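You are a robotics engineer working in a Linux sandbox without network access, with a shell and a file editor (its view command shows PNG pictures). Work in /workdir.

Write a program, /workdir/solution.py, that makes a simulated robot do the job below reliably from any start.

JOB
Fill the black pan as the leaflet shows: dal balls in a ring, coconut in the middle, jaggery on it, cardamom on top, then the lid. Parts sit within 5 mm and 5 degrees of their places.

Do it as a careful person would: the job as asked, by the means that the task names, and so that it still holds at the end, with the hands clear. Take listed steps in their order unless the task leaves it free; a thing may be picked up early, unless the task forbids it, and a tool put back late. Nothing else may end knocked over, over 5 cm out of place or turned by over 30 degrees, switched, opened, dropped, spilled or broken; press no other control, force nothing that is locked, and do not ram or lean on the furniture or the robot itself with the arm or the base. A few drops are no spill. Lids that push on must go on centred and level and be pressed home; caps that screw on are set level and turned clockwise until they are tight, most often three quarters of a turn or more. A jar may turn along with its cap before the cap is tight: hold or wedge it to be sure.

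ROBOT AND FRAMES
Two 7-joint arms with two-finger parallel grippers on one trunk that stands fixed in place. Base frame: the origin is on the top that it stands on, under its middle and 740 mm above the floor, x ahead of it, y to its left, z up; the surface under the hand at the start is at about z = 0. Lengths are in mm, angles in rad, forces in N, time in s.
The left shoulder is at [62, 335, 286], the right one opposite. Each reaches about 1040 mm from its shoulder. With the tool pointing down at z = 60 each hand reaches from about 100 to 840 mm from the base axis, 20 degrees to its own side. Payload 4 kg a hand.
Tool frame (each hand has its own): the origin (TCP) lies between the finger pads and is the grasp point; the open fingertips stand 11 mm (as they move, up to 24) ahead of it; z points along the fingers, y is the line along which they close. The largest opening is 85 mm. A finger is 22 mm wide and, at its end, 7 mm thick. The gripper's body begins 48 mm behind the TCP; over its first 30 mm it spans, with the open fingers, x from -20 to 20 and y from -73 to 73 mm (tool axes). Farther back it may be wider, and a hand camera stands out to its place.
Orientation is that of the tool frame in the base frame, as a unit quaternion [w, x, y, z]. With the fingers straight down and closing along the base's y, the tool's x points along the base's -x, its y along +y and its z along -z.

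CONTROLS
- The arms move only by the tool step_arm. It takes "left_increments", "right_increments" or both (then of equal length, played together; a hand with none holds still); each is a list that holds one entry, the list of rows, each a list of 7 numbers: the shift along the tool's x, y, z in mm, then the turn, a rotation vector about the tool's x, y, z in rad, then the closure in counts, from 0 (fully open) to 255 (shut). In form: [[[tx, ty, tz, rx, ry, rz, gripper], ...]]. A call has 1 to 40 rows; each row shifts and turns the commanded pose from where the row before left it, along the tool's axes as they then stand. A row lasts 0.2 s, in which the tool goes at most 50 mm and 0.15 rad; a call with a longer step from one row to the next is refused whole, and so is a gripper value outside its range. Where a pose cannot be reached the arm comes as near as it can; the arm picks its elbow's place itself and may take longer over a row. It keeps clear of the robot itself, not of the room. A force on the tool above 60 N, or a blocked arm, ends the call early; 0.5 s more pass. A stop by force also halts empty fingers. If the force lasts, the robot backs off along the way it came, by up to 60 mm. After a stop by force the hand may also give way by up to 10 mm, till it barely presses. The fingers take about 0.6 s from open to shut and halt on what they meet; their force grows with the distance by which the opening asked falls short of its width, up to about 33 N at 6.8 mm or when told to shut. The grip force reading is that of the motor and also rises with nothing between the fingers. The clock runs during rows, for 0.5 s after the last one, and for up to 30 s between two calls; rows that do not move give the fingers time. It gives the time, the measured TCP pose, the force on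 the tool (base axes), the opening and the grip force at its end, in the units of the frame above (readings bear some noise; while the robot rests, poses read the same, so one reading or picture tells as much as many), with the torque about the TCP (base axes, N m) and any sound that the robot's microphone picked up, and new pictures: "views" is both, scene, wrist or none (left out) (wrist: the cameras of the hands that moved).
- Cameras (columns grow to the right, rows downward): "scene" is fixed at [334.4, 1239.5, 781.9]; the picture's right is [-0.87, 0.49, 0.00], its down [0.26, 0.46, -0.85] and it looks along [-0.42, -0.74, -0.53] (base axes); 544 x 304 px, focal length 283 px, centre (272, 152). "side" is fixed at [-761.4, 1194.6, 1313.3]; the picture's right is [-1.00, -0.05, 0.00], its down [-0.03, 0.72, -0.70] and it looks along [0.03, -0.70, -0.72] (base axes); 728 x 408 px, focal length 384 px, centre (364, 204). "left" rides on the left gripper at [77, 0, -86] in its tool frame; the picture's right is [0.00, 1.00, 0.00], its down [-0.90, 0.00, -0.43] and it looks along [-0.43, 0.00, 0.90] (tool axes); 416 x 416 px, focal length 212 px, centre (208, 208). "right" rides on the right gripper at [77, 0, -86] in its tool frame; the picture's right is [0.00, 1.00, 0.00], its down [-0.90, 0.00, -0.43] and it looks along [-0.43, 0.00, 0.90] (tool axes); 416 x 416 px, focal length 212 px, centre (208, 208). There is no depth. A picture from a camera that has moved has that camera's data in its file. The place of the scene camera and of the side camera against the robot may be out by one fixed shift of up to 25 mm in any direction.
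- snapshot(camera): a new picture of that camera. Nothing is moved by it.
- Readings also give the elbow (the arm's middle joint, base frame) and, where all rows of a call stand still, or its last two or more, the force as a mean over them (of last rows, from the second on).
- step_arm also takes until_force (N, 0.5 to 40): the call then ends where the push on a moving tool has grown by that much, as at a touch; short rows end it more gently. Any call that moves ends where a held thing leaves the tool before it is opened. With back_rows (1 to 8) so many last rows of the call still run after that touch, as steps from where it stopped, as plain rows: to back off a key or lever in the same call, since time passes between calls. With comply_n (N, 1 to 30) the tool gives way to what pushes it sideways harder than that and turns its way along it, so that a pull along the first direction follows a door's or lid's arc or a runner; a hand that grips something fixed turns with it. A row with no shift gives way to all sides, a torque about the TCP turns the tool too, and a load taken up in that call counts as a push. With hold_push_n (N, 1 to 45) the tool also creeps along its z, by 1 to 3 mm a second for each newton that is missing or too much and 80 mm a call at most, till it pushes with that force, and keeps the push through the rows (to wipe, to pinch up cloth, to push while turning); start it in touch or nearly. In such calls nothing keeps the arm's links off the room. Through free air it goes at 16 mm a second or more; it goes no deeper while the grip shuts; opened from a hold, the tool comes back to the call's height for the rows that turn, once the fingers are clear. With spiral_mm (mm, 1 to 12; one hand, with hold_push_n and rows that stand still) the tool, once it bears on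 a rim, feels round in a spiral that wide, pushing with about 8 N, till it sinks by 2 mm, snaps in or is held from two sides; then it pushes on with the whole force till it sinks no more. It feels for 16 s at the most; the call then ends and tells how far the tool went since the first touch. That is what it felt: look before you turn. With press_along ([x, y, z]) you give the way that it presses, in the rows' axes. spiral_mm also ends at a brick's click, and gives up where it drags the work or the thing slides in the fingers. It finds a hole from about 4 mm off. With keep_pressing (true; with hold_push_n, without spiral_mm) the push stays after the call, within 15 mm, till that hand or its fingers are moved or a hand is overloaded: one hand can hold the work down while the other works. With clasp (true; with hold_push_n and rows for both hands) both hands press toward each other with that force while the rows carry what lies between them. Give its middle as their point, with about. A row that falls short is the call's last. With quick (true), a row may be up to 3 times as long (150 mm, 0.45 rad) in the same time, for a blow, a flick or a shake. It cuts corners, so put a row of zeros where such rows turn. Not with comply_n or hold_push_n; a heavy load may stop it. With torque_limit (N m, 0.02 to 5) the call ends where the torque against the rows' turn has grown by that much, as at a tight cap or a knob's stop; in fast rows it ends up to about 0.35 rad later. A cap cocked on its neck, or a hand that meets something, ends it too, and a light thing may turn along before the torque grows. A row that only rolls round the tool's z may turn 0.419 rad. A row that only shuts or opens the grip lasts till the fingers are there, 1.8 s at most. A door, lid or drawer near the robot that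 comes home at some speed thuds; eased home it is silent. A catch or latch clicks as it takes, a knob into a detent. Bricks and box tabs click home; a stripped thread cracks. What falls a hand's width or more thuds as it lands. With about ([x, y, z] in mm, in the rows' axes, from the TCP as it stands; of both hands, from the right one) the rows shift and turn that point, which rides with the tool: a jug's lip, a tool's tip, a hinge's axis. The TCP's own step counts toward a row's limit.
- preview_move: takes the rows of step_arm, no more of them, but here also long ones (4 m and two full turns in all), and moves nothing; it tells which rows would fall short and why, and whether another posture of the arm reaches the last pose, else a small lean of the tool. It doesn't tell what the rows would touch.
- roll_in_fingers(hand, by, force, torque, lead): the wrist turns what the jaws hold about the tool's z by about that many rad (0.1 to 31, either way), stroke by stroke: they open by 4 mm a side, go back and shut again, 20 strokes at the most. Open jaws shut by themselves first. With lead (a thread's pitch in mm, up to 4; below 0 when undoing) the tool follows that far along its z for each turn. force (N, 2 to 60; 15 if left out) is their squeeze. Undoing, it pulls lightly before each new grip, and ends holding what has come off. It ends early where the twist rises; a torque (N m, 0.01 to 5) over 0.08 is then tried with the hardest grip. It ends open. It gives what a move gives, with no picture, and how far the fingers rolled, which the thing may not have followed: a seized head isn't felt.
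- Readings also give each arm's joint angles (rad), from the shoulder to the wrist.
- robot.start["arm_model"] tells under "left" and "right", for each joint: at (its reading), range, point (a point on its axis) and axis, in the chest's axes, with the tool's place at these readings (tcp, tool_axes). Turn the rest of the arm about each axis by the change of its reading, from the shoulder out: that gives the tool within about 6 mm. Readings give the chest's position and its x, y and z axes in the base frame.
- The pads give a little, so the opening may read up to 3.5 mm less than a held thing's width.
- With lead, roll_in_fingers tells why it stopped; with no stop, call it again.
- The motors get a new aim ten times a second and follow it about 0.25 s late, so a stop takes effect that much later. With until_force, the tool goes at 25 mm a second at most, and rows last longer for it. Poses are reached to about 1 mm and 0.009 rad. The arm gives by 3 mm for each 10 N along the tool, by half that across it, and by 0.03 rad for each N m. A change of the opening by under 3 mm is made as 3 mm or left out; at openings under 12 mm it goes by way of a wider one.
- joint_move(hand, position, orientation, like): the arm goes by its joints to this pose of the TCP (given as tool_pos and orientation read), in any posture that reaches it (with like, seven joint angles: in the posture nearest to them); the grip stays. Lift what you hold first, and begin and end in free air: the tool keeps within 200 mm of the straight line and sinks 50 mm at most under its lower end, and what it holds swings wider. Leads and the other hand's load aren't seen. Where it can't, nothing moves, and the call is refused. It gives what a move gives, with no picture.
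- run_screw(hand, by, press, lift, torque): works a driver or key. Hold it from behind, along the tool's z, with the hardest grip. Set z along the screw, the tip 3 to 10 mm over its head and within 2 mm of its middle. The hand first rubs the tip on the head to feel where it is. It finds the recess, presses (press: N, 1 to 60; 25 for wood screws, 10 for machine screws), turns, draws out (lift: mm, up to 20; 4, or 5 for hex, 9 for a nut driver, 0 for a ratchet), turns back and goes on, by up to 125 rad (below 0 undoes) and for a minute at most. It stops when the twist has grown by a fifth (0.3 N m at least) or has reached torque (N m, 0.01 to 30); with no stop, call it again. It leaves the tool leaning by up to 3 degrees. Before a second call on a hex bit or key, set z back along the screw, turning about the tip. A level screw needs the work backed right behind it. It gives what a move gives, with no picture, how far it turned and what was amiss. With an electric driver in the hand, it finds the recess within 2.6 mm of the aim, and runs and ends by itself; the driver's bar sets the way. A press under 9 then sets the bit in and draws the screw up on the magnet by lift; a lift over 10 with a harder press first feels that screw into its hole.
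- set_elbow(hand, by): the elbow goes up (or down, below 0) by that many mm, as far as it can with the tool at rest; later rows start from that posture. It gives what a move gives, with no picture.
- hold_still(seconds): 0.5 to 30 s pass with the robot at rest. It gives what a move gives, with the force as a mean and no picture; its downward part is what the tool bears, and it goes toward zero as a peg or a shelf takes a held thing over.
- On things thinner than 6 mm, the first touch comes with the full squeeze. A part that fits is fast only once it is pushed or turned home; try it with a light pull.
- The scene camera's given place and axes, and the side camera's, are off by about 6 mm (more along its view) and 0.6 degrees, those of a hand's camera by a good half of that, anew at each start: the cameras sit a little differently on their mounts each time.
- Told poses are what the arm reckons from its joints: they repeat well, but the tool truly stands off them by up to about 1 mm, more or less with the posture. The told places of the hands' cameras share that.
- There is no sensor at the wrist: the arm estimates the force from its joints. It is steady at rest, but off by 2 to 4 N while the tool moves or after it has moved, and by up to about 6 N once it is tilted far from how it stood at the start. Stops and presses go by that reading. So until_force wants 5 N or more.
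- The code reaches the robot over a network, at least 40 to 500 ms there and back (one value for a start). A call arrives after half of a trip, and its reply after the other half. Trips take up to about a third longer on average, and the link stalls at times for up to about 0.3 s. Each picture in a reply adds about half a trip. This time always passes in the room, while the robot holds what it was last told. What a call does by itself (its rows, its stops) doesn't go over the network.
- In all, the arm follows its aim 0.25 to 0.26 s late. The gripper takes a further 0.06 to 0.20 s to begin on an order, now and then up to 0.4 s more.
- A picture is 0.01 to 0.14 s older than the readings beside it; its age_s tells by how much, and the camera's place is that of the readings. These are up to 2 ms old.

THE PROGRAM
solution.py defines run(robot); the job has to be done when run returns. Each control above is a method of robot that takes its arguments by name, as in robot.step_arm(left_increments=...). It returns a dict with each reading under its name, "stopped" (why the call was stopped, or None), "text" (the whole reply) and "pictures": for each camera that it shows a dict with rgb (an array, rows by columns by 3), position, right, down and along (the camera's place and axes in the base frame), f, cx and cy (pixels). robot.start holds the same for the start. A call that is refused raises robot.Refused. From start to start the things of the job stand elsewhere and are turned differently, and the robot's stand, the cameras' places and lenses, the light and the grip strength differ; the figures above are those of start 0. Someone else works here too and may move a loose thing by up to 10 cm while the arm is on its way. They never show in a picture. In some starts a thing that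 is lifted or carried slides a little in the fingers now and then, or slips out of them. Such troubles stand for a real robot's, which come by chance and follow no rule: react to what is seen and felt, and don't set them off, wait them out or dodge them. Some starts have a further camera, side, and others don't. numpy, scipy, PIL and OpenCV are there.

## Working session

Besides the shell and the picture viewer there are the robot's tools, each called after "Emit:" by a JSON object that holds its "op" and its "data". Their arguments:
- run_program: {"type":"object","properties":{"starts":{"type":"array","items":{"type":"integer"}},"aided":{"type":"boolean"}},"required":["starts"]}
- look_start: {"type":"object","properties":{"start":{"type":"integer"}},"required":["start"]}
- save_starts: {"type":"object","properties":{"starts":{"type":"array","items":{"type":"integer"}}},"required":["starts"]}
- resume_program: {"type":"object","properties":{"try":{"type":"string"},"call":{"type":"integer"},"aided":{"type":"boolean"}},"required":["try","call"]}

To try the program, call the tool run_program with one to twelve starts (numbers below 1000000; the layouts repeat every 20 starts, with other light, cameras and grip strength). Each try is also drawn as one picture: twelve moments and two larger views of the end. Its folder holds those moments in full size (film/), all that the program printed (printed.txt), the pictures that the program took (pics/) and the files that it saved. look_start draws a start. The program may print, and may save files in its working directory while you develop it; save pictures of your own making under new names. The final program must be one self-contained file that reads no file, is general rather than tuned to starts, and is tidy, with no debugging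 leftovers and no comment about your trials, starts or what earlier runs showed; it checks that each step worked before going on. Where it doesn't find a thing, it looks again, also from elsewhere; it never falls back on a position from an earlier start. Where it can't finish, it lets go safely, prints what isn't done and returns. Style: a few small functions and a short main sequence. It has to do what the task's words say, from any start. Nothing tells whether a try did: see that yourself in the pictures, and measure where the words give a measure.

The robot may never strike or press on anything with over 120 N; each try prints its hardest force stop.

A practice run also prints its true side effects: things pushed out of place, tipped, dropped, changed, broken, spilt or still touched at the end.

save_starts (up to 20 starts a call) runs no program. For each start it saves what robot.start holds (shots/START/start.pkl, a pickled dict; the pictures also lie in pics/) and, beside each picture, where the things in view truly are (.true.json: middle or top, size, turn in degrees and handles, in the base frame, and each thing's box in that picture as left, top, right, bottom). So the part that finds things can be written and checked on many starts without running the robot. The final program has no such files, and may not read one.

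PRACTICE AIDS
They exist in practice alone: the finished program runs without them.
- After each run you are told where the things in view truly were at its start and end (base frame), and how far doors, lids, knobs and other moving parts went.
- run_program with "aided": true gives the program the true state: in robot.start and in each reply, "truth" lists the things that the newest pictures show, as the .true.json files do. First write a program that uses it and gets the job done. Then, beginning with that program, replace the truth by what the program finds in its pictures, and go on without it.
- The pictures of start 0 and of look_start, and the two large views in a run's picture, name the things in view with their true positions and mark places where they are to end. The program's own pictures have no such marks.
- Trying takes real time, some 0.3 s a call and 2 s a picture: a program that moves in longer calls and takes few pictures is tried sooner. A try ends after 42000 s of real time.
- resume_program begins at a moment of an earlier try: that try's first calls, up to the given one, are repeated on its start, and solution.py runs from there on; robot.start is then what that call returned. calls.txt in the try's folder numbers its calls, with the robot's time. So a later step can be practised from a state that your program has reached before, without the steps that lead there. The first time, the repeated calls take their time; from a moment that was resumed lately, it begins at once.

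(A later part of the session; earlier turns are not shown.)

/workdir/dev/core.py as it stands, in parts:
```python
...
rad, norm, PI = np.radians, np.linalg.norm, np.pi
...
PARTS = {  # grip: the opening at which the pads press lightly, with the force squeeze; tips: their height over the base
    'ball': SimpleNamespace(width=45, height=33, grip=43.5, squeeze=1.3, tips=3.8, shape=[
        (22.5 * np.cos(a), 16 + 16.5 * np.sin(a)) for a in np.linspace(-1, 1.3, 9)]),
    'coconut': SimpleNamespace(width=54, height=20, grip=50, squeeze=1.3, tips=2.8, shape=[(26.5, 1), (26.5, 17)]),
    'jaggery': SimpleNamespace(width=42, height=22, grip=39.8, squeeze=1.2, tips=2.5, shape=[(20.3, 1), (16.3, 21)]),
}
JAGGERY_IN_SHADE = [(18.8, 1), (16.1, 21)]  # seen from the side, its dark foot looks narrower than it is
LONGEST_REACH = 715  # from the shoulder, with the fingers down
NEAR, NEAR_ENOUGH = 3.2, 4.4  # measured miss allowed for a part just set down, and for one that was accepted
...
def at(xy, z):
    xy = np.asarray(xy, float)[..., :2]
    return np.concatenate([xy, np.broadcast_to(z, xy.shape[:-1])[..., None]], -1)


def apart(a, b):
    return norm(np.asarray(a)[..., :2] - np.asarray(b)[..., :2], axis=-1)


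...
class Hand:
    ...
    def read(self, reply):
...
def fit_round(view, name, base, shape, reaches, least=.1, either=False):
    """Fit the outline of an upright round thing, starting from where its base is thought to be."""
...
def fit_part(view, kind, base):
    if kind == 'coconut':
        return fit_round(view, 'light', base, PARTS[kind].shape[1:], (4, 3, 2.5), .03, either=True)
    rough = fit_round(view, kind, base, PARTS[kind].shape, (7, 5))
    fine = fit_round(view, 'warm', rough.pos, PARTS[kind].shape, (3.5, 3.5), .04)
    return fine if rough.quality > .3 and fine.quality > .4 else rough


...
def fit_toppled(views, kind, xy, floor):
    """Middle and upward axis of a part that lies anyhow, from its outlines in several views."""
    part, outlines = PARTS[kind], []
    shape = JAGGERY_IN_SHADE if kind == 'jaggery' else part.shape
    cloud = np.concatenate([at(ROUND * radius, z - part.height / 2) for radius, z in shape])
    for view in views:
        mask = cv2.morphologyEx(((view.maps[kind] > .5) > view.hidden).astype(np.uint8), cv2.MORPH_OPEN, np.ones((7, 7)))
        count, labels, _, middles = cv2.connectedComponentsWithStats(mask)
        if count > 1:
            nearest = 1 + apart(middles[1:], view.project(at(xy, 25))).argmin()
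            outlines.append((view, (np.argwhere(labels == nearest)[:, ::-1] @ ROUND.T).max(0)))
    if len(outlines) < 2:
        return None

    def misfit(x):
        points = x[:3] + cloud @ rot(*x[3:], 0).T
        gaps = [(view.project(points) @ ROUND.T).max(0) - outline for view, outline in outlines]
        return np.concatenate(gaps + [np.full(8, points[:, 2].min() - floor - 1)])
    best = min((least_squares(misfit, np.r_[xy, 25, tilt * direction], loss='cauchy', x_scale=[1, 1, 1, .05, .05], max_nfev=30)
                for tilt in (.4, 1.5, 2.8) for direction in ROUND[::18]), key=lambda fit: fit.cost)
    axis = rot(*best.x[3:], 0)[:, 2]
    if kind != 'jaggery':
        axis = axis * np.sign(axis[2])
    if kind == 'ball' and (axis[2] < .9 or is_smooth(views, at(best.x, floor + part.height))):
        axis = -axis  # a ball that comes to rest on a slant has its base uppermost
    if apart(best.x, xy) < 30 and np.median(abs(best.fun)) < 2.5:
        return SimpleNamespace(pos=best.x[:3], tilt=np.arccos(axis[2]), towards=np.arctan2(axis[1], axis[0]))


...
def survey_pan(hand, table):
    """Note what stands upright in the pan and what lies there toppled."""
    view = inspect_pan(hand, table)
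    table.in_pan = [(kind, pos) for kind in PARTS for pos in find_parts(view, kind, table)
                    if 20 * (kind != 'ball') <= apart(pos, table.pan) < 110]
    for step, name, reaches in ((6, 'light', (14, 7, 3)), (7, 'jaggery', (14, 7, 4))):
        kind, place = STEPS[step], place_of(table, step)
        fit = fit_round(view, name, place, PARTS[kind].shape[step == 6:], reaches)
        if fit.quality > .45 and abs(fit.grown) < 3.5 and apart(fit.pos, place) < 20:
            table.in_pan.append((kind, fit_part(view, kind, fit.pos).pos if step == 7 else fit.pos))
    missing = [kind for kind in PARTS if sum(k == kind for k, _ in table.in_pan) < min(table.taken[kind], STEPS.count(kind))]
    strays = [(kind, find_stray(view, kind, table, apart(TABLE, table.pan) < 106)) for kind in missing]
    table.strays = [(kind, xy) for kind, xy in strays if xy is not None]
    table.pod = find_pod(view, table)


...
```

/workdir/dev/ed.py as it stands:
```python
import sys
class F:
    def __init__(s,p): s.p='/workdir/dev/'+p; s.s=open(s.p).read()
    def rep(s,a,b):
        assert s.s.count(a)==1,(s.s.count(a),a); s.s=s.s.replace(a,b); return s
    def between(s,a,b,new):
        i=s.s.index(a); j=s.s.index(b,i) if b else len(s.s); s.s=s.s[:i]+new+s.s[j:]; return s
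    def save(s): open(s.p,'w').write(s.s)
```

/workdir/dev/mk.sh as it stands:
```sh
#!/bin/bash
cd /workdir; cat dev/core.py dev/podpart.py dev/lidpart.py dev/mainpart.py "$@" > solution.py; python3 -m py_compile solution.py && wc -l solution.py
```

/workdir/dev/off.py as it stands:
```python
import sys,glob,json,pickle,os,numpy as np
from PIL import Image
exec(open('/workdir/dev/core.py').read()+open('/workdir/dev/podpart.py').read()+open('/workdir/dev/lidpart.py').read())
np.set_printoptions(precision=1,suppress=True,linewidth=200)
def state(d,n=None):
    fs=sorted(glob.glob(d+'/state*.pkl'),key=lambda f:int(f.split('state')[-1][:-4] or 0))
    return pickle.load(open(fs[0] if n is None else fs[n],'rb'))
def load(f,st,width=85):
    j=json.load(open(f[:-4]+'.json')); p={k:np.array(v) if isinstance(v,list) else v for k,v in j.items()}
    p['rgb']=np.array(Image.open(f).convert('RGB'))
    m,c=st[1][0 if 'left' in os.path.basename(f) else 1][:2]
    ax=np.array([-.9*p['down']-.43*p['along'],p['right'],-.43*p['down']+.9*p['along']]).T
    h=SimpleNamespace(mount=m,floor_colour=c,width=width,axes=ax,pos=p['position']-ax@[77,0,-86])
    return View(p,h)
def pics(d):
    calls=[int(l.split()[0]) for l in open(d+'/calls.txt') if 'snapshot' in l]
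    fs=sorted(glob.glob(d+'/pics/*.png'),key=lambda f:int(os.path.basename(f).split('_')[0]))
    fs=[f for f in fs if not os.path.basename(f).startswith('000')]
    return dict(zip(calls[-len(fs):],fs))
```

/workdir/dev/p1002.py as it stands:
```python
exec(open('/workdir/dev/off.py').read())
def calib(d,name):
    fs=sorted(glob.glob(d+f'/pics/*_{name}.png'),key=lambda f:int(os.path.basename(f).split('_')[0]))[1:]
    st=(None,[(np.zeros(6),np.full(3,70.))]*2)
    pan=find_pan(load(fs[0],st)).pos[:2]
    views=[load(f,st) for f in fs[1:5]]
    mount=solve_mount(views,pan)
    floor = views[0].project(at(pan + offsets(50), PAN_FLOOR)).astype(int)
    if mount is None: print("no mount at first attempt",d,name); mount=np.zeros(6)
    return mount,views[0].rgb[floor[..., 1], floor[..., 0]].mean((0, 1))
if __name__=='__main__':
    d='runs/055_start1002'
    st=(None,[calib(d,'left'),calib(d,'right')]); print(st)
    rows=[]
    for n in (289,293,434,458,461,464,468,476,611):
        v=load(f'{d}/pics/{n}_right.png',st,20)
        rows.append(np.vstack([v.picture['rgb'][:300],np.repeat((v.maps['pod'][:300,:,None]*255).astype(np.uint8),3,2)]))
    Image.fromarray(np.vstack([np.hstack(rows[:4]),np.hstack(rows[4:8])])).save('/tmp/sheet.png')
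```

View /tmp/sheet.png

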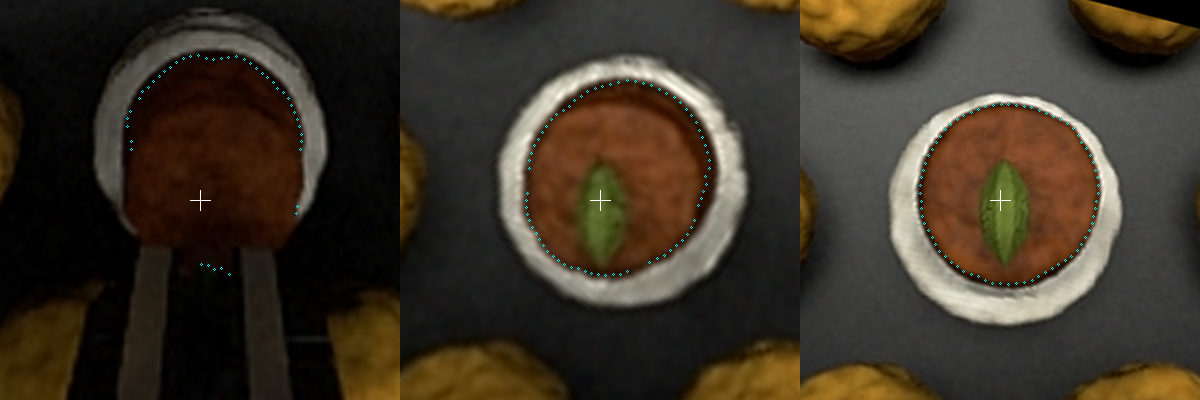

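```bash
cd /workdir; ls runs/056_start201/pics | grep -v png | tail -3; cat > /tmp/c.py <<'EOF'
__name__='x'
exec(open('/workdir/dev/p1002.py').read())
import re
R=[]
for d in sorted(glob.glob('runs/049_*')+glob.glob('runs/054_*')+glob.glob('runs/056_*')):
    tr=open(d+'/trace.txt').read(); m=re.search(r'SCORE.*coc ([\d.]+).*jag ([\d.]+).*car ([\d.]+)',tr)
    if not m or float(m.group(2))>10: continue
    st=state(d,-1); t=st[0]; P=pics(d); k=max(k for k in P if 'right' in P[k])
    v=load(P[k],st,15); j=fit_part(v,'jaggery',at(t.pan,24.9))
    c=fit_round(v,'light',at(t.pan,4.9),PARTS['coconut'].shape[1:],(14,7,3))
    js=[p for k,p in t.in_pan if k=='jaggery'][0][:2]-t.pan; cs=[p for k,p in t.in_pan if k=='coconut'][0][:2]-t.pan
    r=[float(m.group(2)),norm(js),apart(j.pos,t.pan),float(m.group(1)),norm(cs),apart(c.pos,t.pan)]; R.append(r)
    print(d[5:],np.array(r),js,j.pos[:2]-t.pan,round(j.quality,2))
R=np.array(R); np.set_printoptions(precision=2)
for a,b in ((0,1),(0,2),(3,4),(3,5)): e=R[:,b]-R[:,a]; print(a,b,e.mean().round(2),e.std().round(2),e.min().round(1),e.max().round(1))
EOF
python3 /tmp/c.py
```

```text
414_left.json
424_left.json
428_left.json
049_start101 [2.  1.  0.9 2.  1.5 1.5] [ 1.  -0.2] [-0.2  0.9] 0.95
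049_start103 [1.9 1.4 2.1 0.3 1.  0.8] [1.1 0.7] [-0.6  2.1] 0.89
049_start105 [1.4 1.1 1.9 1.5 2.2 2.4] [-0.6 -0.8] [-1.9 -0.1] 0.96
049_start107 [2.7 1.7 2.5 3.  2.5 2.2] [-1.3 -1. ] [-2.4  0.7] 0.96
049_start109 [0.8 0.6 1.4 0.6 1.4 1.4] [ 0.2 -0.5] [-0.8  1.2] 0.97
049_start110 [1.4 2.7 1.9 2.2 1.9 2.1] [ 0.6 -2.7] [-1.5 -1.1] 0.97
049_start114 [1.  1.5 0.4 1.4 1.3 1.4] [ 1.2 -1. ] [-0.3  0.2] 0.96
049_start116 [2.  0.7 1.7 1.5 1.4 1.8] [ 0.6 -0.3] [-0.7  1.5] 0.97
049_start118 [2.2 0.2 1.6 2.2 1.2 1. ] [-0.1  0.1] [-0.5  1.5] 0.97
054_start100 [1.  1.  0.2 1.  1.  1.3] [ 0.5 -0.8] [-0.  -0.2] 0.97
054_start102 [2.8 0.9 3.2 2.4 1.3 1.3] [-0.8  0.2] [-2.6  1.9] 0.97
054_start104 [1.4 2.9 1.1 2.2 0.8 0.5] [ 2.9 -0.4] [1.  0.5] 0.97
054_start106 [2.2 2.  2.2 2.8 3.  2.9] [-1.  -1.8] [-2.1 -0.6] 0.95
054_start108 [0.8 1.4 1.1 1.9 1.4 1.4] [ 1.2 -0.8] [-0.3  1. ] 0.97
054_start111 [2.1 0.1 2.1 0.2 0.9 1.4] [-0.1  0.1] [-0.1  2. ] 0.95
054_start112 [1.8 2.3 3.4 1.1 0.6 5.3] [-2.  -1.3] [-3.3  0.5] 0.96
054_start113 [0.3 2.2 0.4 1.4 2.3 2.1] [ 1.9 -1.2] [0.  0.4] 0.95
054_start115 [1.4 0.7 1.6 1.5 1.3 2.3] [0.7 0.3] [0.3 1.5] 0.95
054_start116 [1.8 1.2 1.9 0.3 1.1 1.1] [-0.8 -0.8] [-1.7  0.7] 0.97
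054_start117 [0.8 1.9 0.7 2.  2.1 2.4] [ 1.6 -1. ] [0.6 0.4] 0.96
054_start119 [2.  2.1 2.8 1.  0.8 1. ] [1.8 1.2] [0.3 2.8] 0.97
056_start1002 [0.7 1.1 0.7 1.4 1.1 1.2] [ 0.6 -0.9] [-0.5 -0.5] 0.96
056_start1010 [0.9 1.7 0.3 2.6 2.1 1.1] [ 1.1 -1.2] [0.2 0.1] 0.96
056_start201 [4.2 1.8 3.2 2.  1.5 1.8] [-1.4  1.2] [-2.2  2.2] 0.96
056_start203 [0.8 1.6 1.1 1.2 1.6 2. ] [ 0.1 -1.6] [-1.  -0.4] 0.96
056_start205 [0.6 0.2 1.5 0.9 1.1 1.2] [ 0.  -0.2] [-1.4  0.6] 0.95
056_start207 [0.7 2.1 1.2 1.4 2.2 1.9] [ 2.1 -0.5] [0.2 1.2] 0.96
056_start209 [0.8 1.3 0.8 0.6 1.5 1.9] [ 0.1 -1.3] [-0.6  0.5] 0.96
056_start211 [1.2 1.5 1.7 0.8 1.1 1.5] [-0.5 -1.4] [-1.7  0. ] 0.97
056_start213 [2.  1.1 1.4 0.8 1.8 2.2] [-0.9 -0.7] [-1.3 -0.4] 0.97
056_start215 [1.5 2.1 2.1 0.7 1.1 1. ] [-0.2 -2.1] [-2.  -0.3] 0.96
056_start217 [2.4 2.  2.1 1.2 0.8 0.5] [-1.3 -1.6] [-2.1 -0.1] 0.96
056_start219 [2.2 0.7 1.9 1.4 0.9 0.4] [-0.7 -0.1] [-1.6  1.1] 0.97
0 1 -0.15 1.09 -2.4 1.9
0 2 0.03 0.57 -1.1 1.6
3 4 0.02 0.63 -1.4 1.0
3 5 0.2 1.06 -1.7 4.2
```

```bash
cd /workdir; cat > /tmp/c.py <<'EOF'
__name__='x'
exec(open('/workdir/dev/p1002.py').read())
import re
E={}
for d in sorted(glob.glob('runs/049_*')+glob.glob('runs/054_*')+glob.glob('runs/056_*')):
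    tr=open(d+'/trace.txt').read(); m=re.search(r'SCORE.*coc ([\d.]+).*jag ([\d.]+).*car ([\d.]+)',tr)
    if not m or float(m.group(2))>10: continue
    st=state(d,-1); t=st[0]; P=pics(d); ks=sorted(k for k in P if 'right' in P[k])
    v=load(P[ks[-1]],st,15); ref=fit_part(v,'jaggery',at(t.pan,24.9)).pos[:2]
    v=load(P[max(k for k in ks if k<=st[2])],st,15); b=at(t.pan,24.9); S=PARTS['jaggery'].shape
    a=fit_round(v,'jaggery',b,S,(14,7,4))
    for n,f in dict(jag=a,warm=fit_part(v,'jaggery',a.pos),warmshade=fit_round(v,'warm',a.pos,JAGGERY_IN_SHADE,(3.5,3.5),.04),
                    warmtop=fit_round(v,'warm',a.pos,S[1:],(3.5,3.5),.04),
                    dark=fit_round(v,'dark',a.pos,S,(3.5,3.5)),darkshade=fit_round(v,'dark',a.pos,JAGGERY_IN_SHADE,(3.5,3.5))).items():
        E.setdefault(n,[]).append(np.r_[f.pos[:2]-ref,f.quality,f.grown,apart(f.pos,t.pan)-float(m.group(2))])
np.set_printoptions(precision=2)
for n,e in E.items(): e=np.array(e); print(n,e.mean(0),e.std(0),norm(e[:,:2],axis=1).max().round(2),e[:,2].min().round(2),e[:,4].min().round(2))
EOF
python3 /tmp/c.py
```

```text
jag [ 1.01 -1.04  0.9  -0.47 -0.25] [0.44 0.36 0.05 0.33 0.92] 2.45 0.71 -1.97
warm [ 1.17 -1.33  0.82 -0.41 -0.15] [0.5  0.42 0.05 0.48 1.09] 2.62 0.68 -2.38
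warmshade [ 0.59 -0.89  0.88  0.6  -0.27] [0.48 0.42 0.05 0.47 0.75] 1.84 0.73 -1.85
warmtop [-1.16  0.44  0.77  1.84  0.99] [0.57 0.43 0.05 0.3  0.52] 2.26 0.65 -0.02
dark [ 1.02 -1.09  0.93 -0.02 -0.26] [0.4  0.37 0.02 0.27 0.9 ] 2.26 0.86 -2.14
darkshade [ 0.45 -0.63  0.96  0.99 -0.29] [0.4  0.37 0.03 0.28 0.57] 1.53 0.85 -1.44
```

```bash
cd /workdir; cp solution.py dev/keep_056.py; cat > /tmp/e.py <<'EOF'
import sys; sys.path.insert(0,'/workdir/dev')
from ed import F
F('core.py').rep("""JAGGERY_IN_SHADE = [(18.8, 1), (16.1, 21)]  # seen from the side, its dark foot looks narrower than it is
""","""OUTLINES = {  # the shapes as the cameras show them: the jaggery's dark foot looks narrower than it is
    'ball': PARTS['ball'].shape, 'coconut': PARTS['coconut'].shape[1:], 'jaggery': [(18.8, 1), (16.1, 21)]}
""").rep("""'light', base, PARTS[kind].shape[1:], (4, 3, 2.5)""","""'light', base, OUTLINES[kind], (4, 3, 2.5)"""
).rep("""fit_round(view, kind, base, PARTS[kind].shape, (7, 5))""","""fit_round(view, kind, base, OUTLINES[kind], (7, 5))"""
).rep("""'warm', rough.pos, PARTS[kind].shape, (3.5""","""'warm', rough.pos, OUTLINES[kind], (3.5"""
).rep("""    shape = JAGGERY_IN_SHADE if kind == 'jaggery' else part.shape
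""","""    shape = part.shape if kind == 'coconut' else OUTLINES[kind]
""").rep("""        fit = fit_round(view, name, place, PARTS[kind].shape[step == 6:], reaches)
        if fit.quality > .45 and abs(fit.grown) < 3.5 and apart(fit.pos, place) < 20:
            table.in_pan.append((kind, fit_part(view, kind, fit.pos).pos if step == 7 else fit.pos))
""","""        fit = fit_round(view, name, place, OUTLINES[kind], reaches)
        if fit.quality > .45 and abs(fit.grown) < 3.5 and apart(fit.pos, place) < 20:
            if kind == 'jaggery':  # its sharpest edge is the one against the white coconut
                fit = fit_round(view, 'dark', fit.pos, OUTLINES[kind], (3.5, 3.5))
            table.in_pan.append((kind, fit.pos))
""").save()
EOF
python3 /tmp/e.py; cat > /tmp/c.py <<'EOF'
__name__='x'
exec(open('/workdir/dev/p1002.py').read())
import re
# jaggery on the tray: old and new outline, in tray views and in the view before the grasp
for d in sorted(glob.glob('runs/056_*')):
    tr=open(d+'/trace.txt').read(); m=re.search(r'(\d+) +choose_part \(R T 7\) -> \[ *([-\d.]+) +([-\d.]+)',tr)
    k0=int(m.group(1)); b=np.array([float(m.group(2)),float(m.group(3)),4.2])
    st=state(d,-1); t=st[0]; P=pics(d); s=d[5:]
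    for k in (max(k for k in P if k<=k0),min(k for k in P if k>k0)):
        v=load(P[k],st,56); keep=OUTLINES['jaggery']
        new=fit_part(v,'jaggery',b); OUTLINES['jaggery']=PARTS['jaggery'].shape; old=fit_part(v,'jaggery',b); OUTLINES['jaggery']=keep
        s+=f' | {old.pos[:2]} q{old.quality:.2f} g{old.grown:.1f} -> {new.pos[:2]} q{new.quality:.2f} g{new.grown:.1f}'
    print(s)
EOF
python3 /tmp/c.py; dev/mk.sh dev/trace.py
```

```text
056_start1002 | [ 337.4 -312.5] q0.89 g0.3 -> [ 337.2 -311.8] q0.96 g1.3 | [ 337.3 -313.1] q0.92 g0.6 -> [ 337.  -312.4] q0.95 g1.5
056_start1010 | [ 335.6 -263.1] q0.77 g-1.6 -> [ 335.3 -262.4] q0.83 g-0.6 | [ 336.2 -263.6] q0.83 g0.3 -> [ 335.8 -262.9] q0.86 g1.2
056_start201 | [ 337.3 -211.8] q0.73 g-0.7 -> [ 337. -211.] q0.81 g0.2 | [ 337.8 -212. ] q0.79 g0.4 -> [ 337.3 -211.3] q0.85 g1.3
056_start203 | [ 335.8 -314.8] q0.71 g-1.4 -> [ 335.5 -314.1] q0.78 g-0.4 | [ 335.7 -314.8] q0.89 g0.1 -> [ 335.3 -314.1] q0.90 g1.0
056_start205 | [ 338.  -326.1] q0.89 g0.6 -> [ 337.8 -325.4] q0.95 g1.5 | [ 337.2 -327. ] q0.92 g0.8 -> [ 336.9 -326.3] q0.94 g1.8
056_start207 | [ 337.5 -313.2] q0.85 g-2.3 -> [ 337.3 -312.5] q0.87 g-1.2 | [ 337.9 -312.4] q0.87 g-0.0 -> [ 337.5 -311.7] q0.93 g0.8
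056_start209 | [ 322.9 -369.2] q0.73 g-1.5 -> [ 322.8 -368.5] q0.77 g-0.5 | [ 323.7 -369. ] q0.91 g0.1 -> [ 323.4 -368.3] q0.91 g1.0
056_start211 | [ 283.5 -261.5] q0.81 g-1.3 -> [ 283.1 -260.8] q0.87 g-0.3 | [ 283.6 -261.5] q0.89 g0.2 -> [ 283.1 -260.8] q0.90 g1.1
056_start213 | [ 337.4 -413.3] q0.88 g0.4 -> [ 337.2 -412.5] q0.93 g1.4 | [ 336.6 -413.5] q0.89 g0.5 -> [ 336.5 -412.7] q0.88 g1.4
056_start215 | [ 336.4 -314.6] q0.76 g-1.5 -> [ 336.2 -313.8] q0.83 g-0.5 | [ 336.7 -312.7] q0.85 g-0.0 -> [ 336.2 -312.1] q0.88 g0.9
056_start217 | [ 335. -263.] q0.80 g-2.0 -> [ 334.7 -262.2] q0.85 g-1.0 | [ 335.7 -262.8] q0.82 g0.1 -> [ 335.2 -262.1] q0.90 g1.0
056_start219 | [ 337.4 -306.3] q0.80 g-2.0 -> [ 337.1 -305.6] q0.84 g-1.0 | [ 338.1 -306.2] q0.90 g0.1 -> [ 337.6 -305.5] q0.91 g1.0
1306 solution.py
```

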